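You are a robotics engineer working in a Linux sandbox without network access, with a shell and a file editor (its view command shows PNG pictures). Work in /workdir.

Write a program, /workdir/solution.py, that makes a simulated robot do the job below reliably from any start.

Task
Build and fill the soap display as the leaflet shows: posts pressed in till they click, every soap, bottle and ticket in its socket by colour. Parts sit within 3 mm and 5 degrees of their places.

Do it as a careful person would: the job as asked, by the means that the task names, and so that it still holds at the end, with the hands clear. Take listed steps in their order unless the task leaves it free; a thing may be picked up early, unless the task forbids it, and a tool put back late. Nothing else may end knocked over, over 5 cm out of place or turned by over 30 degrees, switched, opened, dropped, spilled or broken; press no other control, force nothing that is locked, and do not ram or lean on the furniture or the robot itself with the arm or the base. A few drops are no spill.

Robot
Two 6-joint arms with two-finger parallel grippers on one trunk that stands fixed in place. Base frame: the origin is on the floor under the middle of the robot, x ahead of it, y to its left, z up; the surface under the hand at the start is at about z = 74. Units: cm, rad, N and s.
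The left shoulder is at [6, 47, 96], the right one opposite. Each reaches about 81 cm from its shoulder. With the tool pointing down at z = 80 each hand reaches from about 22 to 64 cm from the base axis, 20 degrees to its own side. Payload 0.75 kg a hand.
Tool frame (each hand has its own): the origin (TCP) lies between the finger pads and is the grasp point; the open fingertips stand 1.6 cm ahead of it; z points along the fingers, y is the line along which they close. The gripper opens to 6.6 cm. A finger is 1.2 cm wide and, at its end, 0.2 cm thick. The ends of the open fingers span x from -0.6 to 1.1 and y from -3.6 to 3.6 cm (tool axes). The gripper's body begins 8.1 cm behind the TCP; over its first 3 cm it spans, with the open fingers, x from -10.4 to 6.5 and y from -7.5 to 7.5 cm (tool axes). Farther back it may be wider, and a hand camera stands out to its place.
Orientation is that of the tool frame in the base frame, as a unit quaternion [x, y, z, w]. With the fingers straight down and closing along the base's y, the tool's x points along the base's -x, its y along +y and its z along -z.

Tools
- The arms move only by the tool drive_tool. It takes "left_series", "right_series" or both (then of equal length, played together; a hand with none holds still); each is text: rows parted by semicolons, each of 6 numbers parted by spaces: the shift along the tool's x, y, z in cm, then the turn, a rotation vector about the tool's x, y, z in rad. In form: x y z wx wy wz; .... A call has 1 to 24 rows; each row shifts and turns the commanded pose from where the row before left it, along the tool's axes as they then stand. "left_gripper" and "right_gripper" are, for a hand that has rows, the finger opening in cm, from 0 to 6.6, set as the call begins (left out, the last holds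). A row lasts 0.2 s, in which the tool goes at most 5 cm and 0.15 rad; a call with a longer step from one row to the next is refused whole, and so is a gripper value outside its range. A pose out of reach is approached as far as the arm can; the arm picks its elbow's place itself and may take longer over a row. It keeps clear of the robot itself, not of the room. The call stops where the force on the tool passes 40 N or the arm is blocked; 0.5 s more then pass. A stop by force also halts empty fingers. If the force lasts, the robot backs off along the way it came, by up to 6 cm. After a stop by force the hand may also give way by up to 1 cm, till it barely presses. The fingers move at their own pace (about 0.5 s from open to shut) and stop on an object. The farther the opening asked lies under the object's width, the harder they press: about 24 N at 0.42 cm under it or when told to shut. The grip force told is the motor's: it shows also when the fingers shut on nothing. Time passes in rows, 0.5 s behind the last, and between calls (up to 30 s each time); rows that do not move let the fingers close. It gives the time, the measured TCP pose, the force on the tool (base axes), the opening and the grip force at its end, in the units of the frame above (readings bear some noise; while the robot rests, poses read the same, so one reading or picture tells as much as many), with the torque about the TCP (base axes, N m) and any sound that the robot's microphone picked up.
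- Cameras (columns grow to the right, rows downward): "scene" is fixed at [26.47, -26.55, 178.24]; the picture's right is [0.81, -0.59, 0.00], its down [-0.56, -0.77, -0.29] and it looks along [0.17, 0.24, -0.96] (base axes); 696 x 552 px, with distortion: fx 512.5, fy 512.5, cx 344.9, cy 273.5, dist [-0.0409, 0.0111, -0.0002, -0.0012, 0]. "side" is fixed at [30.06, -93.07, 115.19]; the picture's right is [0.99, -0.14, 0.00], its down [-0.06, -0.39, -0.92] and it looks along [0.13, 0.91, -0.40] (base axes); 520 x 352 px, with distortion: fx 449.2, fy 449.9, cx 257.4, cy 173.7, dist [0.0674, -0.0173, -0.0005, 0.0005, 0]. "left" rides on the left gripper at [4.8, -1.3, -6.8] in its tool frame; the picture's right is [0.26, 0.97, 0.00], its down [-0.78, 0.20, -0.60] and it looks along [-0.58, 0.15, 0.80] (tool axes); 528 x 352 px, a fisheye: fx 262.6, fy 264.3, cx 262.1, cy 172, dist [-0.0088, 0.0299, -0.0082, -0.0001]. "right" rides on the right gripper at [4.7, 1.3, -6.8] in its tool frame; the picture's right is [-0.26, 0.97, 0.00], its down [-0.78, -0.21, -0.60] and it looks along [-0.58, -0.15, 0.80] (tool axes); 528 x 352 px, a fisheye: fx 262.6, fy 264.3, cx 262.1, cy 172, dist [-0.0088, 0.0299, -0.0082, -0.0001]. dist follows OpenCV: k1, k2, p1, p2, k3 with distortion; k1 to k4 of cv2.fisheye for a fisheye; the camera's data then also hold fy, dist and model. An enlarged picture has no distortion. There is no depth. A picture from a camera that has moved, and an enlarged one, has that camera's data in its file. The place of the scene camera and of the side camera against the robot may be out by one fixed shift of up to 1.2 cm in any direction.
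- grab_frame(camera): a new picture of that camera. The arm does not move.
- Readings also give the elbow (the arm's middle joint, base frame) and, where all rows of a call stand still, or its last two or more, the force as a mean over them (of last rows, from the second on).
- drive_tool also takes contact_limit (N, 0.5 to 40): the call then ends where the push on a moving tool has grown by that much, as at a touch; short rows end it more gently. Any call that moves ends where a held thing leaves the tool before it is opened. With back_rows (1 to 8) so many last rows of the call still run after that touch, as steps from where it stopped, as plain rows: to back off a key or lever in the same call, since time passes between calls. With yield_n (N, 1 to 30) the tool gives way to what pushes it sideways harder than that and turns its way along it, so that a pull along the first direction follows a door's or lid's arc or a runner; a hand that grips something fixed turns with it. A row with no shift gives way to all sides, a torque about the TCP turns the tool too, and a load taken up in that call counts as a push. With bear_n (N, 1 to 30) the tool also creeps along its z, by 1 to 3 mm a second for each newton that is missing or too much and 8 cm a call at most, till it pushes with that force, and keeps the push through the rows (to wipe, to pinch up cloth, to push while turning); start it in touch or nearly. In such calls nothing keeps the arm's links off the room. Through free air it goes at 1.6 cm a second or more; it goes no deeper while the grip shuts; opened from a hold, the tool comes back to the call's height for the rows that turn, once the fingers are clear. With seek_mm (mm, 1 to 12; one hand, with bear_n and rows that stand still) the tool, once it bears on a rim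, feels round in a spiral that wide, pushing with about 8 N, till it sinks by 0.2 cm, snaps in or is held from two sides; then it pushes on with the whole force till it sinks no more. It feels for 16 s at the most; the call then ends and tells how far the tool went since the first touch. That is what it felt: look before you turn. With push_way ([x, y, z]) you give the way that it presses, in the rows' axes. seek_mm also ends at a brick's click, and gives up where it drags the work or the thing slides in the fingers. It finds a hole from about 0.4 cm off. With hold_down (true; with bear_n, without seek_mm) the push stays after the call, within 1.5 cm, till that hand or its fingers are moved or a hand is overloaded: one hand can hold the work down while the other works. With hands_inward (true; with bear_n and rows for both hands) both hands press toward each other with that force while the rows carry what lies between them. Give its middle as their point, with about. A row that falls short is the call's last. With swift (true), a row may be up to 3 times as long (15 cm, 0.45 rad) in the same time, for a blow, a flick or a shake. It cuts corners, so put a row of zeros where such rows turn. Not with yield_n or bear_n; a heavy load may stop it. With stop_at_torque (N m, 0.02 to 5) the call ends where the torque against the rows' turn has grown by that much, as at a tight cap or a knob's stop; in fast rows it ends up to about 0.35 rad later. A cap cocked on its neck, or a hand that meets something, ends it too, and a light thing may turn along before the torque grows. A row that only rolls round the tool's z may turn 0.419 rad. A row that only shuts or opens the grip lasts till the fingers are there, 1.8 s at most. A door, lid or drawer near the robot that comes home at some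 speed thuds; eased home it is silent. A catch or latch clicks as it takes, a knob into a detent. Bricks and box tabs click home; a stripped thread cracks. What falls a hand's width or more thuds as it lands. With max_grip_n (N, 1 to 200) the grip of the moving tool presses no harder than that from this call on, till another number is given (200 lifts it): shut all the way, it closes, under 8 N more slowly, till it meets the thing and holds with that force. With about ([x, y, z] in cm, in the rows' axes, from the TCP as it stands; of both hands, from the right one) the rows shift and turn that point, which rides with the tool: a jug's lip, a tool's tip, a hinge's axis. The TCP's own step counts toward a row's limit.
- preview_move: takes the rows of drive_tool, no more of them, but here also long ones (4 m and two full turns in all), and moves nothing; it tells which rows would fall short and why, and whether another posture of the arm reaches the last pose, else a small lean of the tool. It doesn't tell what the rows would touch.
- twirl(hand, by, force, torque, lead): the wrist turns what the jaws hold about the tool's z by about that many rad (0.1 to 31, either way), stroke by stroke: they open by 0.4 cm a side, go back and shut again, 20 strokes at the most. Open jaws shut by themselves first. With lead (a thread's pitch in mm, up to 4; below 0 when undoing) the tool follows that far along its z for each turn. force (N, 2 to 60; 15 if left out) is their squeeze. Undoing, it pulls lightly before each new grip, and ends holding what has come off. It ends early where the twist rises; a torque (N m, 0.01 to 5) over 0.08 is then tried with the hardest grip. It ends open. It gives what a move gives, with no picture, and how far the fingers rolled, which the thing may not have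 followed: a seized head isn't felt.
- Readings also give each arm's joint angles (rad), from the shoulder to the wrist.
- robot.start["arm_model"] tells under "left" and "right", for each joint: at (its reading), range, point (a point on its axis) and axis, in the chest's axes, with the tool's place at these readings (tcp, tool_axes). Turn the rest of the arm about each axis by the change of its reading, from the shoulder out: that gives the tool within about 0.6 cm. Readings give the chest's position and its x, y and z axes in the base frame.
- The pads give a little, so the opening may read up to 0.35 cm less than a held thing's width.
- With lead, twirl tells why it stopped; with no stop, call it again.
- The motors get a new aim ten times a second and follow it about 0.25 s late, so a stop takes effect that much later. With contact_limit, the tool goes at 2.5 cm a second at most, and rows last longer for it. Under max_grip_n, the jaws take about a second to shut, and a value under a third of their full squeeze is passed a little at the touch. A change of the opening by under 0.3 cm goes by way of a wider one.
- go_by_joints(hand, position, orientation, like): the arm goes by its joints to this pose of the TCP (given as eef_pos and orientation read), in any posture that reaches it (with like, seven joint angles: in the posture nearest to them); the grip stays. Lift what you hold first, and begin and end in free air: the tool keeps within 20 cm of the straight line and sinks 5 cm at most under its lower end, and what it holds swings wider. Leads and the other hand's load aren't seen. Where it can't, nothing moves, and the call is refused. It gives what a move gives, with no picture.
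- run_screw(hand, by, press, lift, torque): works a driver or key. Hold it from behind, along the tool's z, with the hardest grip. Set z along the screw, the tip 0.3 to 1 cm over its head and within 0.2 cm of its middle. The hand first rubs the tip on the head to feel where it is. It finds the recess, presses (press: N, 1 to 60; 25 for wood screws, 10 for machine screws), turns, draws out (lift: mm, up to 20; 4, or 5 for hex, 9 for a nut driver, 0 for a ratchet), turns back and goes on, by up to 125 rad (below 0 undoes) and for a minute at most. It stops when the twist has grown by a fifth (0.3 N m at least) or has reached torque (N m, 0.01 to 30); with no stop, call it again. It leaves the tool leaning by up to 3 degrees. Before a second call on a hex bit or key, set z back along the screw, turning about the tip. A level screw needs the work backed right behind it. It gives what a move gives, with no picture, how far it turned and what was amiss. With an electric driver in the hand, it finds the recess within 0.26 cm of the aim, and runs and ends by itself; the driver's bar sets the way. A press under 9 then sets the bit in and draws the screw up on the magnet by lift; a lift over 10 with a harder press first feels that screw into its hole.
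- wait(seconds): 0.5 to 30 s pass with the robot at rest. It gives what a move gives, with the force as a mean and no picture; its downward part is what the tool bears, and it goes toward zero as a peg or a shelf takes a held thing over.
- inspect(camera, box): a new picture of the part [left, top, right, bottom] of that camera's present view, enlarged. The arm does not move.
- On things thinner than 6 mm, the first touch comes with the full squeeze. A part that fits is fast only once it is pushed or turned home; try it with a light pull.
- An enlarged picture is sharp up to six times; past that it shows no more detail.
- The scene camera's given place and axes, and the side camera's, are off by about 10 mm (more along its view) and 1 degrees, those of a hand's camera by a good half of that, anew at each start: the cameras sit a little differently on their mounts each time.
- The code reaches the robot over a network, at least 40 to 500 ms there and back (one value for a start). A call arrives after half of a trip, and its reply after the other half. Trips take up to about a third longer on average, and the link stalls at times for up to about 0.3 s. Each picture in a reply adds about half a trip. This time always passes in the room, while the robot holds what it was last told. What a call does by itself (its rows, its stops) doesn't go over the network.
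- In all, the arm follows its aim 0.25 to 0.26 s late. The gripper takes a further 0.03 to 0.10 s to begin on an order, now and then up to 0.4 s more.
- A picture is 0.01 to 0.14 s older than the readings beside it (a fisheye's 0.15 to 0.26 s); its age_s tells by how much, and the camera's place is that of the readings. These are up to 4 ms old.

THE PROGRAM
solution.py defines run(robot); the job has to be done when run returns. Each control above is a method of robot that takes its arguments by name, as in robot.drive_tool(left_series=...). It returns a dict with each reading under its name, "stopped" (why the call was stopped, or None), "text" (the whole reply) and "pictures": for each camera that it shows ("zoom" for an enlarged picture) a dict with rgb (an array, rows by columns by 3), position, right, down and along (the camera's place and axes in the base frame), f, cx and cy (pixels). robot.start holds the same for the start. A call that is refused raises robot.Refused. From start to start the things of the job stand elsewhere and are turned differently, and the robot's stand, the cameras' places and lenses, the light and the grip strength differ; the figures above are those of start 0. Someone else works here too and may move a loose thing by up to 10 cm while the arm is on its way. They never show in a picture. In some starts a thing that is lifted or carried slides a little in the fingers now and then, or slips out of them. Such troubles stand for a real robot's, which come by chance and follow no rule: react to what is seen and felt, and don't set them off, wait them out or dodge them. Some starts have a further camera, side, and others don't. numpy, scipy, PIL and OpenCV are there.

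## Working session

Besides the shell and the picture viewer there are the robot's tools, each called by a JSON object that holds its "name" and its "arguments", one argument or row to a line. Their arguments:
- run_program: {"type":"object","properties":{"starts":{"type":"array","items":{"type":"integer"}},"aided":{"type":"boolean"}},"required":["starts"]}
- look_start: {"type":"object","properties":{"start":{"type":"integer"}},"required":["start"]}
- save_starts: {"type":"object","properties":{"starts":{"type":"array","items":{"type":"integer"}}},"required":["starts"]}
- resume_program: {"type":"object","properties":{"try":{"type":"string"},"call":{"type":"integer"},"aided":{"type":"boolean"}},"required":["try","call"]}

Start 0 reads:
time: 0.0
left_eef_pos: [33.99, 9.69, 101.22]
left_orientation: [0.002, 1.0, 0.009, -0.007]
left_ft_force: [0.9, 0.2, 1.5]
left_torque: [0.0, 0.0, -0.03]
left_gripper_width: 6.59
left_grip_force: 0.1
left_joint angles: [0.927, 0.396, 0.0, 1.18, 0.0, 1.588, 0.922]
left_elbow: [16.3, 33.29, 121.4]
right_eef_pos: [36.92, -19.26, 99.14]
right_orientation: [-0.003, 1.0, -0.006, -0.008]
right_ft_force: [-0.3, -0.1, 0.6]
right_torque: [0.03, -0.04, -0.02]
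right_gripper_width: 6.59
right_grip_force: 0.0
right_joint angles: [0.73, 0.22, 0.0, 1.513, 0.002, 1.429, 0.724]
right_elbow: [15.21, -38.7, 124.0]
chest position: [0.01, -0.0, 96.01]
chest axes: [[1.0, 0.0, 0.0], [0.0, 1.0, 0.0], [0.0, 0.0, 1.0]]
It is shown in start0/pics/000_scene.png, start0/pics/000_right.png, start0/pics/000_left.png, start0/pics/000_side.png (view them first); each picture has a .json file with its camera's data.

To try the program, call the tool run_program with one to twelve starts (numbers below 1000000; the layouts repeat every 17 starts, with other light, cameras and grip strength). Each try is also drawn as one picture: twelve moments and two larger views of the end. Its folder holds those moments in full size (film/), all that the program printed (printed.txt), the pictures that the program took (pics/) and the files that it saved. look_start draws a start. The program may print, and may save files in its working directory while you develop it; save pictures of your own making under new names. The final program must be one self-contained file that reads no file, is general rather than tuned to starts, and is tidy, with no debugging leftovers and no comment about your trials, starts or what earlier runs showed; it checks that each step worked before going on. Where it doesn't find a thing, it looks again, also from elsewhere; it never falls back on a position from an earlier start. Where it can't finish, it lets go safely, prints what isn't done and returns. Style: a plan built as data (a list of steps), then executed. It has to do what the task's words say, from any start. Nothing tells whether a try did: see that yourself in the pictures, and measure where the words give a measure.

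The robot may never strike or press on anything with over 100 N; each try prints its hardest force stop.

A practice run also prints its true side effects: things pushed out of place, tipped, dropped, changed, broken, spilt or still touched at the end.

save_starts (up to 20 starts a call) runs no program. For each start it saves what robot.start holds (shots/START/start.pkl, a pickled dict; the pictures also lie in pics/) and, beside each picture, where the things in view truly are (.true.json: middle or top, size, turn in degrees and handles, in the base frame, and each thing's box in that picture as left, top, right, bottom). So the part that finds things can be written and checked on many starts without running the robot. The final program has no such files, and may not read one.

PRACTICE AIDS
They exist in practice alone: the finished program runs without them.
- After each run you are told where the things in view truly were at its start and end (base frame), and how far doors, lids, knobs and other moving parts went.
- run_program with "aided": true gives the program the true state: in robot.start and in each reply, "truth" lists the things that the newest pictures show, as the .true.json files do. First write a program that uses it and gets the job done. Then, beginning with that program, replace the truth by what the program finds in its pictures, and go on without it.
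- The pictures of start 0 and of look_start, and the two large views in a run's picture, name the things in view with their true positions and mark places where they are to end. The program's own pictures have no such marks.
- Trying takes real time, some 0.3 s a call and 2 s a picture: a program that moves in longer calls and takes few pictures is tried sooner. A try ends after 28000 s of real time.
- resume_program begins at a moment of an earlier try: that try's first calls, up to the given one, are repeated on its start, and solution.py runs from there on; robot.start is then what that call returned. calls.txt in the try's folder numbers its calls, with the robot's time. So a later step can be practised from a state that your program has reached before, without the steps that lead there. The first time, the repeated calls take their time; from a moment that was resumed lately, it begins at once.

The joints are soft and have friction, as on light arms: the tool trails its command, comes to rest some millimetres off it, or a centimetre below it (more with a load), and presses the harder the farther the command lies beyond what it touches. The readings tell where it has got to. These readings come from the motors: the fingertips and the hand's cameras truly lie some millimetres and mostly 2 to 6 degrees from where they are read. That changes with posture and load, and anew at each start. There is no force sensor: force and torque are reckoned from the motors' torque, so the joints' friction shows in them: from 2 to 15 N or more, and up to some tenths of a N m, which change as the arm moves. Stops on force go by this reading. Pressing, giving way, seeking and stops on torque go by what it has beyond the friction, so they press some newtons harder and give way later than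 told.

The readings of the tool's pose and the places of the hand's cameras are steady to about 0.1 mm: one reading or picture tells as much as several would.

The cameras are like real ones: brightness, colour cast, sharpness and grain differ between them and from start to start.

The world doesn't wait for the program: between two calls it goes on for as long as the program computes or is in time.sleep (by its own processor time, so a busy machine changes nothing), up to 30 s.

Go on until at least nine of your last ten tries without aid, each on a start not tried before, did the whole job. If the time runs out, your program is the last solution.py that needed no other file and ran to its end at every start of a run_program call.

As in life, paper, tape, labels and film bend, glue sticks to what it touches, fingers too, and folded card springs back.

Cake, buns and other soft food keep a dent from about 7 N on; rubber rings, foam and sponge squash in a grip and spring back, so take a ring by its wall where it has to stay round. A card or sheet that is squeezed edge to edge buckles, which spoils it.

```bash
cd /workdir; ls -laR . | head -50; cat start0/pics/*.json | head -150; nproc; free -g; python3 -c "import cv2, numpy, scipy; print(cv2.__version__, numpy.__version__, scipy.__version__)"
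```

```text
.:
total 16
drwxr-xr-x  4 agent agent 4096 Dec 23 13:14 .
drwxr-xr-x 22 root  root  4096 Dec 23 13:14 ..
drwxr-xr-x  2 agent agent 4096 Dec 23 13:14 pics
drwxr-xr-x  3 agent agent 4096 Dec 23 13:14 start0

./pics:
total 8
drwxr-xr-x 2 agent agent 4096 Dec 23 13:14 .
drwxr-xr-x 4 agent agent 4096 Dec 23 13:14 ..

./start0:
total 12
drwxr-xr-x 3 agent agent 4096 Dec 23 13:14 .
drwxr-xr-x 4 agent agent 4096 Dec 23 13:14 ..
drwxr-xr-x 2 agent agent 4096 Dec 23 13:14 pics

./start0/pics:
total 1292
drwxr-xr-x 2 agent agent   4096 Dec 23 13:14 .
drwxr-xr-x 3 agent agent   4096 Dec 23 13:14 ..
-rw-r--r-- 1 agent agent    273 Jan  1  1970 000_left.json
-rw-r--r-- 1 agent agent 289634 Jan  1  1970 000_left.png
-rw-r--r-- 1 agent agent    272 Jan  1  1970 000_right.json
-rw-r--r-- 1 agent agent 245487 Jan  1  1970 000_right.png
-rw-r--r-- 1 agent agent    273 Jan  1  1970 000_scene.json
-rw-r--r-- 1 agent agent 513714 Jan  1  1970 000_scene.png
-rw-r--r-- 1 agent agent    273 Jan  1  1970 000_side.json
-rw-r--r-- 1 agent agent 245425 Jan  1  1970 000_side.png
{"position": [29.27, 8.37, 107.97], "right": [-0.2514, 0.9676, 0.0211], "down": [0.7849, 0.1912, 0.5895], "along": [0.5664, 0.1648, -0.8074], "f": 262.6, "cx": 262.1, "cy": 172.0, "fy": 264.3, "dist": [-0.0088, 0.0299, -0.0082, -0.0001], "model": "fisheye", "age_s": 0.204}{"position": [32.4, -17.97, 106.02], "right": [0.251, 0.9679, -0.0165], "down": [0.7867, -0.194, 0.5862], "along": [0.5641, -0.1601, -0.81], "f": 262.6, "cx": 262.1, "cy": 172.0, "fy": 264.3, "dist": [-0.0088, 0.0299, -0.0082, -0.0001], "model": "fisheye", "age_s": 0.247}{"position": [26.47, -26.55, 178.24], "right": [0.8074, -0.59, 0.0], "down": [-0.564, -0.7718, -0.2936], "along": [0.1732, 0.237, -0.9559], "f": 512.5, "cx": 344.9, "cy": 273.5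, "fy": 512.5, "dist": [-0.0409, 0.0111, -0.0002, -0.0012, 0], "model": "radial", "age_s": 0.113}{"position": [30.06, -93.07, 115.19], "right": [0.99, -0.1411, 0.0], "down": [-0.0562, -0.3943, -0.9173], "along": [0.1294, 0.9081, -0.3983], "f": 449.2, "cx": 257.4, "cy": 173.7, "fy": 449.9, "dist": [0.0674, -0.0173, -0.0005, 0.0005, 0], "model": "radial", "age_s": 0.09}2
               total        used        free      shared  buff/cache   available
Mem:               3           0           3           0           0           3
Swap:              0           0           0
4.12.0 2.3.5 1.16.1
```

View /workdir/start0/pics/000_scene.png

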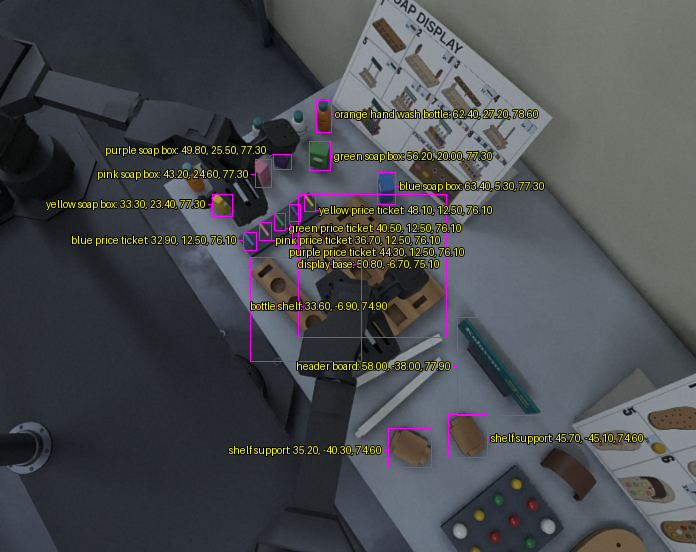

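View /workdir/start0/pics/000_right.png

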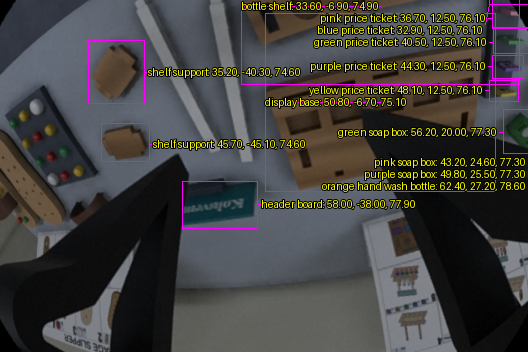

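View /workdir/start0/pics/000_left.png

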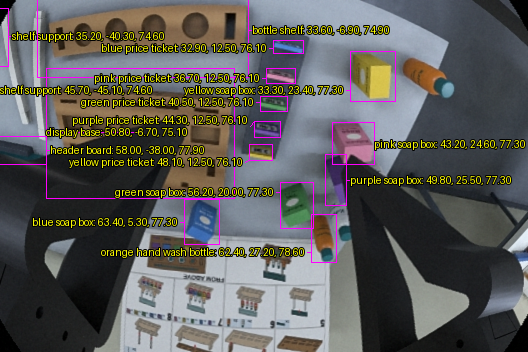

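View /workdir/start0/pics/000_side.png

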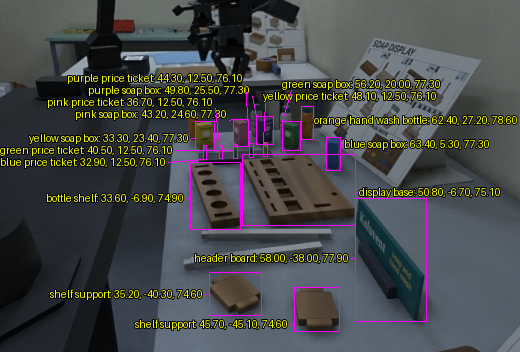

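{"name": "save_starts", "arguments": {
  "starts": [0,1,2,3,4,5,6,7,8,9,10,11,12,13,14,15,16,17,18,19]
}}

```text
shots/0: start.pkl, pics/000_scene.true.json, pics/000_right.true.json, pics/000_left.true.json, pics/000_side.true.json
shots/1: start.pkl, pics/000_scene.true.json, pics/000_right.true.json, pics/000_left.true.json, pics/000_side.true.json
shots/2: start.pkl, pics/000_scene.true.json, pics/000_right.true.json, pics/000_left.true.json, pics/000_side.true.json
shots/3: start.pkl, pics/000_scene.true.json, pics/000_right.true.json, pics/000_left.true.json, pics/000_side.true.json
shots/4: start.pkl, pics/000_scene.true.json, pics/000_right.true.json, pics/000_left.true.json, pics/000_side.true.json
shots/5: start.pkl, pics/000_scene.true.json, pics/000_right.true.json, pics/000_left.true.json, pics/000_side.true.json
shots/6: start.pkl, pics/000_scene.true.json, pics/000_right.true.json, pics/000_left.true.json, pics/000_side.true.json
shots/7: start.pkl, pics/000_scene.true.json, pics/000_right.true.json, pics/000_left.true.json, pics/000_side.true.json
shots/8: start.pkl, pics/000_scene.true.json, pics/000_right.true.json, pics/000_left.true.json, pics/000_side.true.json
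shots/9: start.pkl, pics/000_scene.true.json, pics/000_right.true.json, pics/000_left.true.json, pics/000_side.true.json
shots/10: start.pkl, pics/000_scene.true.json, pics/000_right.true.json, pics/000_left.true.json, pics/000_side.true.json
shots/11: start.pkl, pics/000_scene.true.json, pics/000_right.true.json, pics/000_left.true.json, pics/000_side.true.json
shots/12: start.pkl, pics/000_scene.true.json, pics/000_right.true.json, pics/000_left.true.json, pics/000_side.true.json
shots/13: start.pkl, pics/000_scene.true.json, pics/000_right.true.json, pics/000_left.true.json, pics/000_side.true.json
shots/14: start.pkl, pics/000_scene.true.json, pics/000_right.true.json, pics/000_left.true.json, pics/000_side.true.json
shots/15: start.pkl, pics/000_scene.true.json, pics/000_right.true.json, pics/000_left.true.json, pics/000_side.true.json
shots/16: start.pkl, pics/000_scene.true.json, pics/000_right.true.json, pics/000_left.true.json, pics/000_side.true.json
shots/17: start.pkl, pics/000_scene.true.json, pics/000_right.true.json, pics/000_left.true.json, pics/000_side.true.json
shots/18: start.pkl, pics/000_scene.true.json, pics/000_right.true.json, pics/000_left.true.json, pics/000_side.true.json
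shots/19: start.pkl, pics/000_scene.true.json, pics/000_right.true.json, pics/000_left.true.json, pics/000_side.true.json
```

```bash
cd /workdir; ls shots/0/pics; cat shots/0/pics/000_scene.true.json; echo; python3 -c "
import pickle
d=pickle.load(open('shots/0/start.pkl','rb'))
for k,v in d.items():
    if k=='pictures':
        for c,p in v.items(): print(c,{a:(b if a!='rgb' else b.shape) for a,b in p.items()})
    else: print(k,':',v)
"
```

```text
000_left.json
000_left.png
000_left.true.json
000_right.json
000_right.png
000_right.true.json
000_scene.json
000_scene.png
000_scene.true.json
000_side.json
000_side.png
000_side.true.json
{"time_s": 0.0, "things": [{"name": "display base", "centre": [50.8, -6.7, 75.1], "size": [29.0, 16.4, 2.2], "yaw": -87.0, "tilt": 0, "foot_top_z": [74.0, 76.2], "box": [298, 194, 446, 337]}, {"name": "shelf support", "centre": [35.2, -40.3, 74.6], "size": [1.2, 5.2, 7.7], "yaw": 117.0, "tilt": 90, "foot_top_z": [74.0, 75.2], "box": [388, 428, 431, 467]}, {"name": "shelf support", "centre": [45.7, -45.1, 74.6], "size": [1.2, 5.2, 7.7], "yaw": 84.0, "tilt": 90, "foot_top_z": [74.0, 75.2], "box": [448, 414, 487, 457]}, {"name": "bottle shelf", "centre": [33.6, -6.9, 74.9], "size": [28.4, 5.2, 1.8], "yaw": 97.0, "tilt": 0, "foot_top_z": [74.0, 75.8], "box": [250, 257, 361, 361]}, {"name": "header board", "centre": [58.0, -38.0, 77.9], "size": [22.0, 0.6, 7.0], "yaw": -90.0, "tilt": 0, "foot_top_z": [74.4, 81.4], "box": [457, 317, 541, 415]}, {"name": "pink soap box", "centre": [43.2, 24.6, 77.3], "size": [4.0, 2.6, 6.6], "yaw": -72.0, "tilt": 0, "foot_top_z": [74.0, 80.6], "box": [255, 159, 271, 187]}, {"name": "pink price ticket", "centre": [36.7, 12.5, 76.1], "size": [3.3, 0.5, 3.4], "yaw": -90.0, "tilt": 0, "foot_top_z": [74.4, 77.8],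 "box": [259, 222, 271, 240]}, {"name": "yellow soap box", "centre": [33.3, 23.4, 77.3], "size": [4.0, 2.6, 6.6], "yaw": 20.0, "tilt": 0, "foot_top_z": [74.0, 80.6], "box": [212, 194, 232, 216]}, {"name": "yellow price ticket", "centre": [48.1, 12.5, 76.1], "size": [3.3, 0.5, 3.4], "yaw": -90.0, "tilt": 0, "foot_top_z": [74.4, 77.8], "box": [304, 194, 315, 211]}, {"name": "green soap box", "centre": [56.2, 20.0, 77.3], "size": [4.0, 2.6, 6.6], "yaw": 130.0, "tilt": 0, "foot_top_z": [74.0, 80.6], "box": [309, 141, 330, 170]}, {"name": "green price ticket", "centre": [40.5, 12.5, 76.1], "size": [3.3, 0.5, 3.4], "yaw": -90.0, "tilt": 0, "foot_top_z": [74.4, 77.8], "box": [274, 213, 285, 230]}, {"name": "blue soap box", "centre": [63.4, 5.3, 77.3], "size": [4.0, 2.6, 6.6], "yaw": -116.0, "tilt": 0, "foot_top_z": [74.0, 80.6], "box": [377, 172, 395, 204]}, {"name": "blue price ticket", "centre": [32.9, 12.5, 76.1], "size": [3.3, 0.5, 3.4], "yaw": -90.0, "tilt": 0, "foot_top_z": [74.4, 77.8], "box": [243, 232, 256, 250]}, {"name": "purple soap box", "centre": [49.8, 25.5, 77.3], "size": [4.0, 2.6, 6.6], "yaw": 37.0, "tilt": 0, "foot_top_z": [74.0, 80.6], "box": [273, 154, 291, 169]}, {"name": "purple price ticket", "centre": [44.3, 12.5, 76.1], "size": [3.3, 0.5, 3.4], "yaw": -90.0, "tilt": 0, "foot_top_z": [74.4, 77.8], "box": [289, 204, 300, 221]}, {"name": "orange hand wash bottle", "centre": [62.4, 27.2, 78.6], "size": [3.2, 3.2, 9.2], "yaw": 4.0, "tilt": 0, "foot_top_z": [74.0, 83.2], "box": [316, 100, 331, 132]}]}
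stopped : None
text : time: 0.0
left_eef_pos: [33.99, 9.69, 101.22]
left_orientation: [0.002, 1.0, 0.009, -0.007]
left_ft_force: [0.9, 0.2, 1.5]
left_torque: [0.0, 0.0, -0.03]
left_gripper_width: 6.59
left_grip_force: 0.1
left_joint angles: [0.927, 0.396, 0.0, 1.18, 0.0, 1.588, 0.922]
left_elbow: [16.3, 33.29, 121.4]
right_eef_pos: [36.92, -19.26, 99.14]
right_orientation: [-0.003, 1.0, -0.006, -0.008]
right_ft_force: [-0.3, -0.1, 0.6]
right_torque: [0.03, -0.04, -0.02]
right_gripper_width: 6.59
right_grip_force: 0.0
right_joint angles: [0.73, 0.22, 0.0, 1.513, 0.002, 1.429, 0.724]
right_elbow: [15.21, -38.7, 124.0]
chest position: [0.01, -0.0, 96.01]
chest axes: [[1.0, 0.0, 0.0], [0.0, 1.0, 0.0], [0.0, 0.0, 1.0]]
time : 0.0
left_eef_pos : [33.99, 9.69, 101.22]
left_orientation : [0.002, 1.0, 0.009, -0.007]
left_ft_force : [0.9, 0.2, 1.5]
left_torque : [0.0, 0.0, -0.03]
left_gripper_width : 6.59
left_grip_force : 0.1
left_joint angles : [0.927, 0.396, 0.0, 1.18, 0.0, 1.588, 0.922]
left_elbow : [16.3, 33.29, 121.4]
right_eef_pos : [36.92, -19.26, 99.14]
right_orientation : [-0.003, 1.0, -0.006, -0.008]
right_ft_force : [-0.3, -0.1, 0.6]
right_torque : [0.03, -0.04, -0.02]
right_gripper_width : 6.59
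right_grip_force : 0.0
right_joint angles : [0.73, 0.22, 0.0, 1.513, 0.002, 1.429, 0.724]
right_elbow : [15.21, -38.7, 124.0]
chest position : [0.01, -0.0, 96.01]
chest axes : [[1.0, 0.0, 0.0], [0.0, 1.0, 0.0], [0.0, 0.0, 1.0]]
scene {'position': array([ 26.47, -26.55, 178.24]), 'right': array([ 0.8074, -0.59  ,  0.    ]), 'down': array([-0.564 , -0.7718, -0.2936]), 'along': array([ 0.1732,  0.237 , -0.9559]), 'f': 512.5, 'cx': 344.9, 'cy': 273.5, 'fy': 512.5, 'dist': array([-0.0409,  0.0111, -0.0002, -0.0012,  0.    ]), 'model': 'radial', 'age_s': 0.113, 'rgb': (552, 696, 3)}
right {'position': array([ 32.4 , -17.97, 106.02]), 'right': array([ 0.251 ,  0.9679, -0.0165]), 'down': array([ 0.7867, -0.194 ,  0.5862]), 'along': array([ 0.5641, -0.1601, -0.81  ]), 'f': 262.6, 'cx': 262.1, 'cy': 172.0, 'fy': 264.3, 'dist': array([-0.0088,  0.0299, -0.0082, -0.0001]), 'model': 'fisheye', 'age_s': 0.247, 'rgb': (352, 528, 3)}
left {'position': array([ 29.27,   8.37, 107.97]), 'right': array([-0.2514,  0.9676,  0.0211]), 'down': array([0.7849, 0.1912, 0.5895]), 'along': array([ 0.5664,  0.1648, -0.8074]), 'f': 262.6, 'cx': 262.1, 'cy': 172.0, 'fy': 264.3, 'dist': array([-0.0088,  0.0299, -0.0082, -0.0001]), 'model': 'fisheye', 'age_s': 0.204, 'rgb': (352, 528, 3)}
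side {'position': array([ 30.06, -93.07, 115.19]), 'right': array([ 0.99  , -0.1411,  0.    ]), 'down': array([-0.0562, -0.3943, -0.9173]), 'along': array([ 0.1294,  0.9081, -0.3983]), 'f': 449.2, 'cx': 257.4, 'cy': 173.7, 'fy': 449.9, 'dist': array([ 0.0674, -0.0173, -0.0005,  0.0005,  0.    ]), 'model': 'radial', 'age_s': 0.09, 'rgb': (352, 520, 3)}
arm_model : {'left': {'at': [0.92712, 0.39671, 0.0, 1.17984, 0.00035, 1.5879, 0.92188], 'range': [[-3.05433, 3.05433], [-1.81514, 1.22173], [0.0, 0.0], [0.03491, 3.10669], [-3.05433, 3.05433], [-1.8326, 2.19911], [-3.05433, 3.05433]], 'point': [[6.0, 47.0, -4.8], [6.0, 47.0, 0.0], [6.0, 47.0, 0.0], [16.25, 33.33, 25.37], [28.25, 17.34, 25.25], [34.26, 9.34, 25.2], [34.11, 9.53, 14.73]], 'axis': [[0.0, 0.0, -1.0], [0.7999, 0.6001, 0.0], [0.0, 0.0, 0.0], [0.7999, 0.6001, 0.0], [-0.6001, 0.7999, 0.0057], [0.7999, 0.6001, -0.0003], [0.014, -0.0181, 0.9997]], 'slides': [False, False, False, False, False, False, False], 'tcp': [33.98, 9.7, 5.23], 'tool_axes': [[-0.9999, 0.0043, 0.0133], [0.0046, 0.9998, 0.0181], [-0.0132, 0.0181, -0.9997]]}, 'right': {'at': [0.72972, 0.22061, 0.0, 1.5132, 0.00209, 1.42873, 0.72361], 'range': [[-3.05433, 3.05433], [-1.81514, 1.22173], [0.0, 0.0], [0.03491, 3.10669], [-3.05433, 3.05433], [-1.8326, 2.19911], [-3.05433, 3.05433]], 'point': [[6.0, -47.0, -4.81], [6.0, -47.0, 0.0], [6.0, -47.0, 0.0], [15.22, -38.75, 27.97], [29.93, -25.59, 24.72], [37.29, -19.01, 23.1], [37.11, -19.14, 12.63]], 'axis': [[0.0, 0.0, 1.0], [-0.6667, 0.7453, 0.0], [0.0, 0.0, 0.0], [-0.6667, 0.7453, 0.0], [0.7354, 0.6579, -0.1623], [-0.6665, 0.7455, 0.0021], [-0.017, -0.0125, -0.9998]], 'slides': [False, False, False, False, False, False, False], 'tcp': [36.95, -19.26, 3.13], 'tool_axes': [[-0.9999, -0.005, 0.0163], [-0.0052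, 0.9999, -0.0124], [-0.0162, -0.0125, -0.9998]]}}
```

View /workdir/shots/0/pics/000_scene.png

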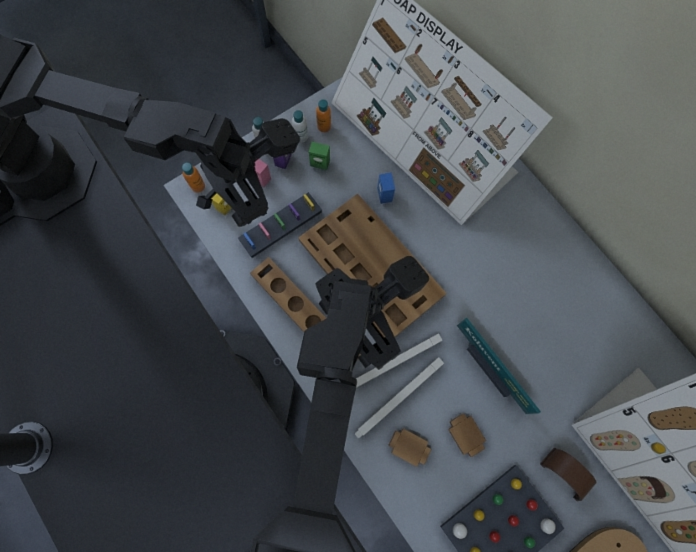

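```bash
cd /workdir; cat > mont.py <<'E'
import cv2,sys,numpy as np
def mont(files,out,cols,scale=1.0):
    ims=[cv2.imread(f) if isinstance(f,str) else f for f in files]
    h=max(i.shape[0] for i in ims);w=max(i.shape[1] for i in ims)
    rows=(len(ims)+cols-1)//cols
    M=np.zeros((rows*h,cols*w,3),np.uint8)
    for k,i in enumerate(ims):
        M[k//cols*h:k//cols*h+i.shape[0],k%cols*w:k%cols*w+i.shape[1]]=i
    if scale!=1: M=cv2.resize(M,None,fx=scale,fy=scale,interpolation=cv2.INTER_AREA if scale<1 else cv2.INTER_CUBIC)
    cv2.imwrite(out,M)
if __name__=='__main__':
    mont(sys.argv[4:],sys.argv[1],int(sys.argv[2]),float(sys.argv[3]))
E
mkdir -p v; python3 mont.py v/a.png 3 0.9 shots/{1,2,3,4,5,6}/pics/000_scene.png;python3 mont.py v/b.png 3 0.9 shots/{7,8,9,10,11,12}/pics/000_scene.png; python3 mont.py v/c.png 3 0.9 shots/{13,14,15,16,17,18}/pics/000_scene.png
python3 - <<'E'
import json,glob
for s in [1,2,3,17]:
    T={}
    for f in glob.glob(f'/workdir/shots/{s}/pics/*.true.json'):
        for t in json.load(open(f))['things']:
            T[(t['name'],tuple(t.get('centre',t.get('top',[]))))]=t
    print(s)
    for k in sorted(T): 
        t=T[k];print('  ',{a:b for a,b in t.items() if a not in('box','foot_top_z')}.values())
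E
```

```text
1
   dict_values(['blue price ticket', [37.9, 12.5, 76.1], [3.3, 0.5, 3.4], -90.0, 0])
   dict_values(['blue soap box', [56.3, 23.0, 77.3], [4.0, 2.6, 6.6], 98.0, 0])
   dict_values(['bottle shelf', [36.0, -10.3, 74.9], [28.4, 5.2, 1.8], -87.0, 0])
   dict_values(['display base', [52.9, -9.6, 75.1], [29.0, 16.4, 2.2], -96.0, 0])
   dict_values(['green price ticket', [45.5, 12.5, 76.1], [3.3, 0.5, 3.4], -90.0, 0])
   dict_values(['green soap box', [66.7, 24.6, 77.3], [4.0, 2.6, 6.6], -49.0, 0])
   dict_values(['header board', [63.0, -38.0, 77.9], [22.0, 0.6, 7.0], -90.0, 0])
   dict_values(['orange hand wash bottle', [51.8, 34.0, 78.6], [3.2, 3.2, 9.2], 101.0, 0])
   dict_values(['pink price ticket', [41.7, 12.5, 76.1], [3.3, 0.5, 3.4], -90.0, 0])
   dict_values(['pink soap box', [59.7, 16.3, 77.3], [4.0, 2.6, 6.6], 165.0, 0])
   dict_values(['purple price ticket', [49.3, 12.5, 76.1], [3.3, 0.5, 3.4], -90.0, 0])
   dict_values(['purple soap box', [66.3, 9.1, 77.3], [4.0, 2.6, 6.6], -57.0, 0])
   dict_values(['shelf support', [35.0, -42.9, 74.6], [1.2, 5.2, 7.7], 92.0, 90])
   dict_values(['shelf support', [55.4, -46.2, 74.6], [1.2, 5.2, 7.7], 75.0, 90])
   dict_values(['yellow price ticket', [53.1, 12.5, 76.1], [3.3, 0.5, 3.4], -90.0, 0])
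   dict_values(['yellow soap box', [31.8, 10.5, 77.3], [4.0, 2.6, 6.6], -71.0, 0])
2
   dict_values(['blue price ticket', [32.9, 22.5, 76.1], [3.3, 0.5, 3.4], -90.0, 0])
   dict_values(['blue soap box', [34.1, 32.8, 77.3], [4.0, 2.6, 6.6], 68.0, 0])
   dict_values(['bottle shelf', [29.7, 2.6, 74.9], [28.4, 5.2, 1.8], -88.0, 0])
   dict_values(['display base', [52.5, 3.3, 75.1], [29.0, 16.4, 2.2], -95.0, 0])
   dict_values(['green price ticket', [40.5, 22.5, 76.1], [3.3, 0.5, 3.4], -90.0, 0])
   dict_values(['green soap box', [55.6, 26.8, 77.3], [4.0, 2.6, 6.6], 162.0, 0])
   dict_values(['header board', [58.0, -28.0, 77.9], [22.0, 0.6, 7.0], -90.0, 0])
   dict_values(['orange hand wash bottle', [51.4, 34.2, 78.6], [3.2, 3.2, 9.2], 170.0, 0])
   dict_values(['pink price ticket', [36.7, 22.5, 76.1], [3.3, 0.5, 3.4], -90.0, 0])
   dict_values(['pink soap box', [59.3, 36.5, 77.3], [4.0, 2.6, 6.6], -168.0, 0])
   dict_values(['purple price ticket', [44.3, 22.5, 76.1], [3.3, 0.5, 3.4], -90.0, 0])
   dict_values(['purple soap box', [41.4, 36.2, 77.3], [4.0, 2.6, 6.6], 92.0, 0])
   dict_values(['shelf support', [35.0, -33.0, 74.6], [1.2, 5.2, 7.7], 78.0, 90])
   dict_values(['shelf support', [52.3, -31.2, 74.6], [1.2, 5.2, 7.7], 99.0, 90])
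   dict_values(['yellow price ticket', [48.1, 22.5, 76.1], [3.3, 0.5, 3.4], -90.0, 0])
   dict_values(['yellow soap box', [39.9, 29.8, 77.3], [4.0, 2.6, 6.6], -124.0, 0])
3
   dict_values(['blue price ticket', [32.9, 17.5, 76.1], [3.3, 0.5, 3.4], -90.0, 0])
   dict_values(['blue soap box', [41.2, 9.2, 77.3], [4.0, 2.6, 6.6], 83.0, 0])
   dict_values(['bottle shelf', [34.3, -2.3, 74.9], [28.4, 5.2, 1.8], -91.0, 0])
   dict_values(['display base', [53.5, -4.0, 75.1], [29.0, 16.4, 2.2], -90.0, 0])
   dict_values(['green price ticket', [40.5, 17.5, 76.1], [3.3, 0.5, 3.4], -90.0, 0])
   dict_values(['green soap box', [58.1, 18.6, 77.3], [4.0, 2.6, 6.6], -121.0, 0])
   dict_values(['header board', [58.0, -33.0, 77.9], [22.0, 0.6, 7.0], -90.0, 0])
   dict_values(['orange hand wash bottle', [42.5, 35.4, 78.6], [3.2, 3.2, 9.2], 135.0, 0])
   dict_values(['pink price ticket', [36.7, 17.5, 76.1], [3.3, 0.5, 3.4], -90.0, 0])
   dict_values(['pink soap box', [65.2, 35.3, 77.3], [4.0, 2.6, 6.6], -60.0, 0])
   dict_values(['purple price ticket', [44.3, 17.5, 76.1], [3.3, 0.5, 3.4], -90.0, 0])
   dict_values(['purple soap box', [62.6, 29.4, 77.3], [4.0, 2.6, 6.6], -22.0, 0])
   dict_values(['shelf support', [35.6, -38.8, 74.6], [1.2, 5.2, 7.7], 74.0, 90])
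   dict_values(['shelf support', [50.3, -39.7, 74.6], [1.2, 5.2, 7.7], 72.0, 90])
   dict_values(['yellow price ticket', [48.1, 17.5, 76.1], [3.3, 0.5, 3.4], -90.0, 0])
   dict_values(['yellow soap box', [29.3, 36.1, 77.3], [4.0, 2.6, 6.6], -7.0, 0])
17
   dict_values(['blue price ticket', [32.9, 12.5, 76.1], [3.3, 0.5, 3.4], -90.0, 0])
   dict_values(['blue soap box', [63.4, 5.3, 77.3], [4.0, 2.6, 6.6], -116.0, 0])
   dict_values(['bottle shelf', [33.6, -6.9, 74.9], [28.4, 5.2, 1.8], 98.0, 0])
   dict_values(['display base', [50.8, -6.6, 75.1], [29.0, 16.4, 2.2], -87.0, 0])
   dict_values(['green price ticket', [40.5, 12.5, 76.1], [3.3, 0.5, 3.4], -90.0, 0])
   dict_values(['green soap box', [56.1, 20.0, 77.3], [4.0, 2.6, 6.6], 130.0, 0])
   dict_values(['header board', [58.0, -38.0, 77.9], [22.0, 0.6, 7.0], -90.0, 0])
   dict_values(['orange hand wash bottle', [62.4, 27.3, 78.6], [3.2, 3.2, 9.2], 4.0, 0])
   dict_values(['pink price ticket', [36.7, 12.5, 76.1], [3.3, 0.5, 3.4], -90.0, 0])
   dict_values(['pink soap box', [43.2, 24.6, 77.3], [4.0, 2.6, 6.6], -72.0, 0])
   dict_values(['purple price ticket', [44.3, 12.5, 76.1], [3.3, 0.5, 3.4], -90.0, 0])
   dict_values(['purple soap box', [49.8, 25.5, 77.3], [4.0, 2.6, 6.6], 37.0, 0])
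   dict_values(['shelf support', [35.2, -40.3, 74.6], [1.2, 5.2, 7.7], 117.0, 90])
   dict_values(['shelf support', [45.7, -45.1, 74.6], [1.2, 5.2, 7.7], 84.0, 90])
   dict_values(['yellow price ticket', [48.1, 12.5, 76.1], [3.3, 0.5, 3.4], -90.0, 0])
   dict_values(['yellow soap box', [33.3, 23.5, 77.3], [4.0, 2.6, 6.6], 20.0, 0])
```

View /workdir/v/a.png

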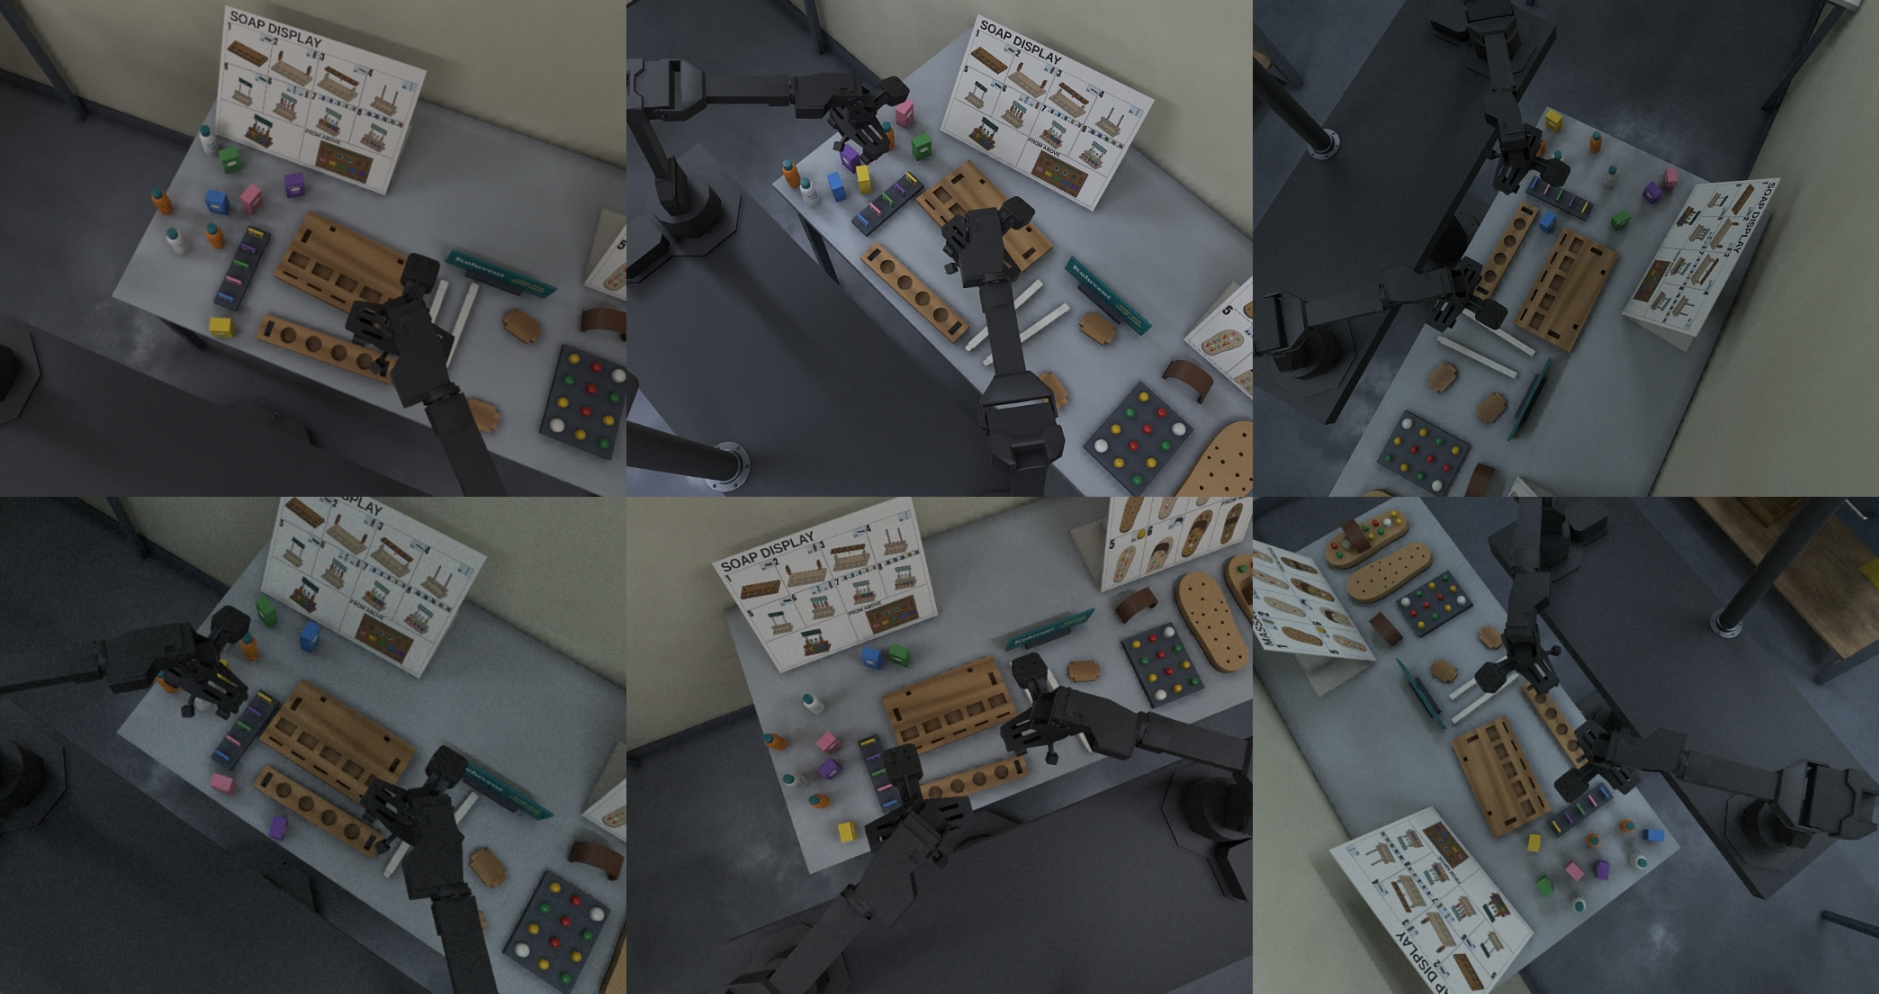

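```bash
cd /workdir; cat > solution.py <<'E'
import numpy as np, cv2, pickle
def run(robot):
    print(robot.start.get('truth'))
    print([a for a in dir(robot) if not a.startswith('__')])
    def z(name,cam,box):
        r=robot.inspect(camera=cam,box=box)
        p=r['pictures']['zoom']
        print(name,{a:(b if a!='rgb' else b.shape) for a,b in p.items()}, r['text'], list(r.keys()))
    z('leaf','scene',[230,0,480,220])
    z('l1','scene',[240,20,360,110])
    z('l2','scene',[350,50,470,140])
    z('l3','scene',[235,70,355,175])
    z('l4','scene',[330,110,450,215])
    z('l5','scene',[340,145,425,210])
    z('base','scene',[290,230,470,370])
    z('shelf','scene',[280,335,440,435])
    z('tick','scene',[220,240,330,350])
    z('bot','scene',[150,190,270,290])
    z('head','scene',[480,260,630,400])
E
```

```text
(no output)
```

{"name": "run_program", "arguments": {
  "starts": [1],
  "aided": true
}}

```text
start 1: the program ran to its end; ended at 7 s after 11 calls; force stops 0; side effects: none; picture: runs/002_start1/film.png
truly, at the start (base frame, cm): display base middle [52.9, -9.6, 75.1], turned -96.0 degrees; shelf support middle [35.0, -42.9, 74.6], turned 92.0 degrees; shelf support middle [55.4, -46.2, 74.6], turned 75.0 degrees; bottle shelf middle [36.0, -10.3, 74.9], turned -87.0 degrees; header board middle [63.0, -38.0, 77.9], turned -90.0 degrees; pink soap box middle [59.7, 16.3, 77.3], turned 165.0 degrees; pink price ticket middle [41.7, 12.5, 76.1], turned -90.0 degrees; yellow soap box middle [31.8, 10.5, 77.3], turned -71.0 degrees; yellow price ticket middle [53.1, 12.5, 76.1], turned -90.0 degrees; green soap box middle [66.7, 24.6, 77.3], turned -49.0 degrees; green price ticket middle [45.5, 12.5, 76.1], turned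 -90.0 degrees; blue soap box middle [56.3, 23.0, 77.3], turned 98.0 degrees; blue price ticket middle [37.9, 12.5, 76.1], turned -90.0 degrees; purple soap box middle [66.3, 9.1, 77.3], turned -57.0 degrees; purple price ticket middle [49.3, 12.5, 76.1], turned -90.0 degrees; orange hand wash bottle middle [51.8, 34.0, 78.6], turned 101.0 degrees
truly, at the end (base frame, cm): display base middle [52.9, -9.6, 75.1], turned -96.0 degrees; shelf support middle [35.0, -42.9, 74.6], turned 92.0 degrees; shelf support middle [55.4, -46.2, 74.6], turned 75.0 degrees; bottle shelf middle [36.0, -10.3, 74.9], turned -87.0 degrees; header board middle [63.0, -38.0, 77.9], turned -90.0 degrees; pink soap box middle [59.7, 16.3, 77.3], turned 165.0 degrees; pink price ticket middle [41.7, 12.5, 76.1], turned -90.0 degrees; yellow soap box middle [31.8, 10.5, 77.3], turned -71.0 degrees; yellow price ticket middle [53.1, 12.5, 76.1], turned -90.0 degrees; green soap box middle [66.7, 24.6, 77.3], turned -49.0 degrees; green price ticket middle [45.5, 12.5, 76.1], turned -90.0 degrees; blue soap box middle [56.3, 23.0, 77.3], turned 98.0 degrees; blue price ticket middle [37.9, 12.5, 76.1], turned -90.0 degrees; purple soap box middle [66.3, 9.1, 77.3], turned -57.0 degrees; purple price ticket middle [49.3, 12.5, 76.1], turned -90.0 degrees; orange hand wash bottle middle [51.8, 34.0, 78.6], turned 101.0 degrees
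, cx and cy of its own ['stopped', 'text', '5.20 times; it has an f, cx and cy of its own', 'truth', 'pictures']
l5 {'position': array([ 17.66, -15.18, 192.9 ]), 'right': array([ 0.3579, -0.9338,  0.    ]), 'down': array([-0.8844, -0.339 , -0.3209]), 'along': array([ 0.2996,  0.1148, -0.9471]), 'f': 5253.1, 'cx': 40.0, 'cy': 1059.8, 'age_s': 0.047, 'rgb': (549, 696, 3)} 8.16 times; it has an f, cx and cy of its own ['stopped', 'text', '8.16 times; it has an f, cx and cy of its own', 'truth', 'pictures']
base {'position': array([ 17.66, -15.18, 192.9 ]), 'right': array([ 0.3579, -0.9338,  0.    ]), 'down': array([-0.8844, -0.339 , -0.3209]), 'along': array([ 0.2996,  0.1148, -0.9471]), 'f': 2482.5, 'cx': 211.7, 'cy': 171.8, 'age_s': 0.04, 'rgb': (549, 696, 3)} 3.86 times; it has an f, cx and cy of its own ['stopped', 'text', '3.86 times; it has an f, cx and cy of its own', 'truth', 'pictures']
shelf {'position': array([ 17.66, -15.18, 192.9 ]), 'right': array([ 0.3579, -0.9338,  0.    ]), 'down': array([-0.8844, -0.339 , -0.3209]), 'along': array([ 0.2996,  0.1148, -0.9471]), 'f': 2788.4, 'cx': 281.7, 'cy': -210.1, 'age_s': 0.049, 'rgb': (549, 696, 3)} 4.33 times; it has an f, cx and cy of its own ['stopped', 'text', '4.33 times; it has an f, cx and cy of its own', 'truth', 'pictures']
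tick {'position': array([ 17.66, -15.18, 192.9 ]), 'right': array([ 0.3579, -0.9338,  0.    ]), 'down': array([-0.8844, -0.339 , -0.3209]), 'along': array([ 0.2996,  0.1148, -0.9471]), 'f': 3208.6, 'cx': 696.9, 'cy': 167.0, 'age_s': 0.042, 'rgb': (549, 696, 3)} 4.99 times; it has an f, cx and cy of its own ['stopped', 'text', '4.99 times; it has an f, cx and cy of its own', 'truth', 'pictures']
bot {'position': array([ 17.66, -15.18, 192.9 ]), 'right': array([ 0.3579, -0.9338,  0.    ]), 'down': array([-0.8844, -0.339 , -0.3209]), 'along': array([ 0.2996,  0.1148, -0.9471]), 'f': 3522.6, 'cx': 1088.0, 'cy': 458.4, 'age_s': 0.044, 'rgb': (549, 696, 3)} 5.47 times; it has an f, cx and cy of its own ['stopped', 'text', '5.47 times; it has an f, cx and cy of its own', 'truth', 'pictures']
head {'position': array([ 17.66, -15.18, 192.9 ]), 'right': array([ 0.3579, -0.9338,  0.    ]), 'down': array([-0.8844, -0.339 , -0.3209]), 'along': array([ 0.2996,  0.1148, -0.9471]), 'f': 2499.0, 'cx': -474.7, 'cy': 52.6, 'age_s': 0.044, 'rgb': (549, 696, 3)} 3.88 times; it has an f, cx and cy of its own ['stopped', 'text', '3.88 times; it has an f, cx and cy of its own', 'truth', 'pictures']
```

```bash
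cd /workdir; ls -R runs | head -60; head -c 3500 runs/002_start1/printed.txt | tail -c 1200; cat runs/002_start1/calls.txt
```

```text
runs:
002_start1

runs/002_start1:
calls.txt
film
film.png
pics
printed.txt
solution.py

runs/002_start1/film:
00_0s.png
01_0s.png
02_0s.png
03_5s.png
04_5s.png
05_5s.png
06_5s.png
07_5s.png
08_5s.png
09_7s.png
10_7s.png
11_7s.png

runs/002_start1/pics:
000_left.json
000_left.png
000_right.json
000_right.png
000_scene.json
000_scene.png
000_side.json
000_side.png
001_zoom.json
001_zoom.png
002_zoom.json
002_zoom.png
003_zoom.json
003_zoom.png
004_zoom.json
004_zoom.png
005_zoom.json
005_zoom.png
006_zoom.json
006_zoom.png
007_zoom.json
007_zoom.png
008_zoom.json
008_zoom.png
009_zoom.json
009_zoom.png
011_zoom.json
011_zoom.png
012_zoom.json
012_zoom.png
: array([ 0.3579, -0.9338,  0.    ]), 'down': array([-0.8844, -0.339 , -0.3209]), 'along': array([ 0.2996,  0.1148, -0.9471]), 'f': 1588.1, 'cx': 322.1, 'cy': 681.1, 'age_s': 0.047, 'rgb': (549, 696, 3)} 2.47 times; it has an f, cx and cy of its own ['stopped', 'text', '2.47 times; it has an f, cx and cy of its own', 'truth', 'pictures']
l1 {'position': array([ 17.66, -15.18, 192.9 ]), 'right': array([ 0.3579, -0.9338,  0.    ]), 'down': array([-0.8844, -0.339 , -0.3209]), 'along': array([ 0.2996,  0.1148, -0.9471]), 'f': 3708.3, 'cx': 607.7, 'cy': 1481.7, 'age_s': 0.017, 'rgb': (549, 696, 3)} 5.76 times; it has an f, cx and cy of its own ['stopped', 'text', '5.76 times; it has an f, cx and cy of its own', 'truth', 'pictures']
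l2 {'position': array([ 17.66, -15.18, 192.9 ]), 'right': array([ 0.3579, -0.9338,  0.    ]), 'down': array([-0.8844, -0.339 , -0.3209]), 'along': array([ 0.2996,  0.1148, -0.9471]), 'f': 3705.7, 'cx': -29.8, 'cy': 1307.2, 'age_s': 0.039, 'rgb': (549, 696, 3)} 5.76 times; it has an f, cx and cy of its own ['stopped', 'text', '5.76 times; it has an f, cx and cy of its own', 'truth', 'pictures']
l3 {'position': array([ 17.66, -15.18, 192.9 ]), 'right': array([ 1 0.2 s inspect
2 0.8 s inspect
3 1.4 s inspect
4 2.0 s inspect
5 2.6 s inspect
6 3.2 s inspect
7 3.8 s inspect
8 4.5 s inspect
9 5.1 s inspect
10 5.7 s inspect
11 6.3 s inspect
```

View /workdir/runs/002_start1/film.png

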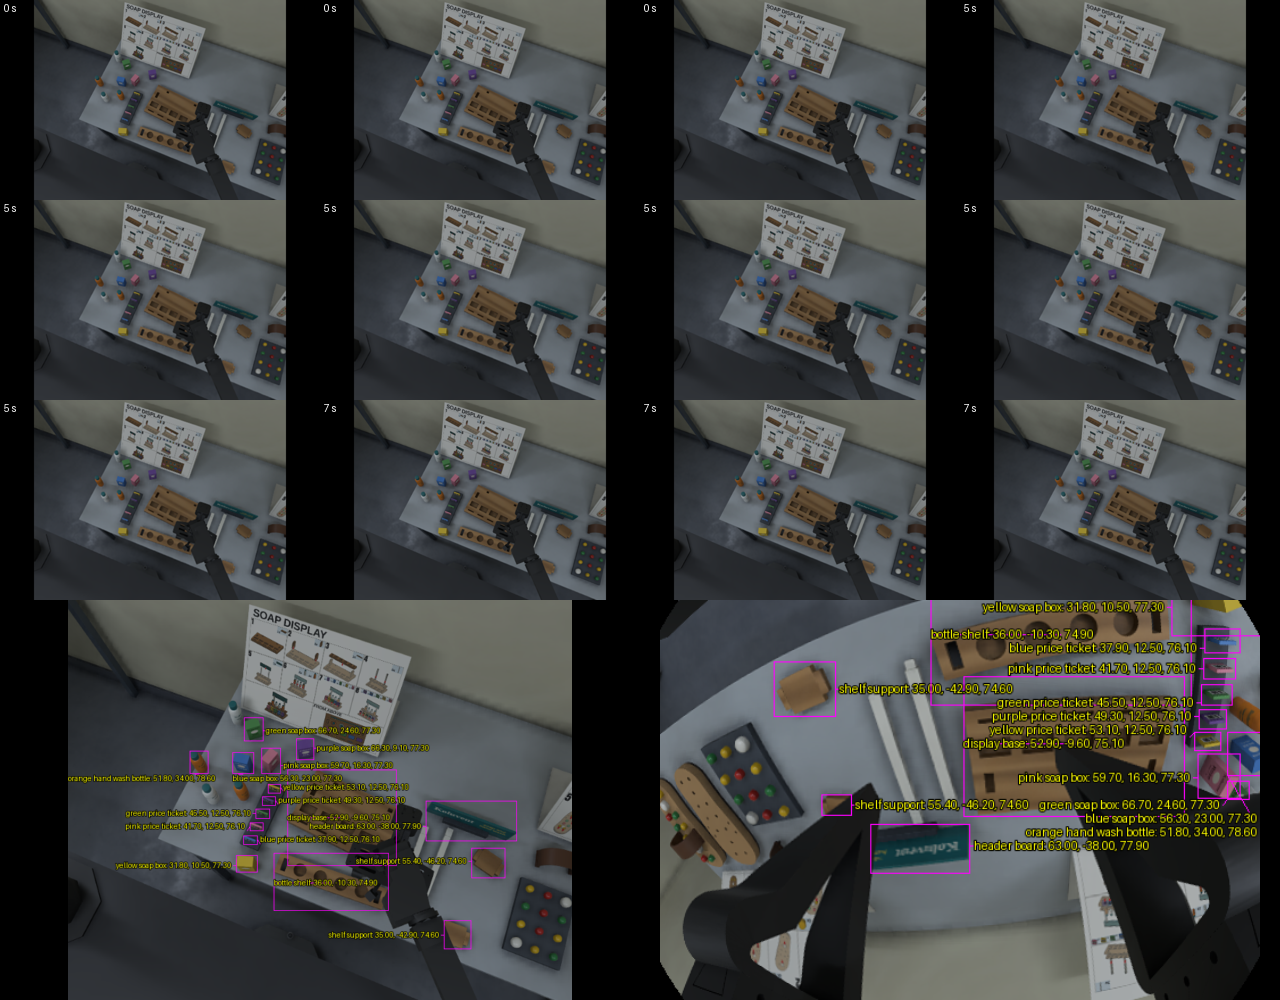

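```bash
cd /workdir; P=runs/002_start1/pics; python3 - <<'E'
import cv2,numpy as np,sys
sys.path.insert(0,'.')
from mont import mont
P='runs/002_start1/pics/'
def g(n): 
    i=cv2.imread(P+n+'_zoom.png').astype(float); return np.clip(i*1.7,0,255).astype(np.uint8)
mont([g(n) for n in ['001','002','003','004','005','006']],'v/a.png',3)
mont([g(n) for n in ['007','008','009','011','012']],'v/b.png',3)
E
```

```text
(no output)
```

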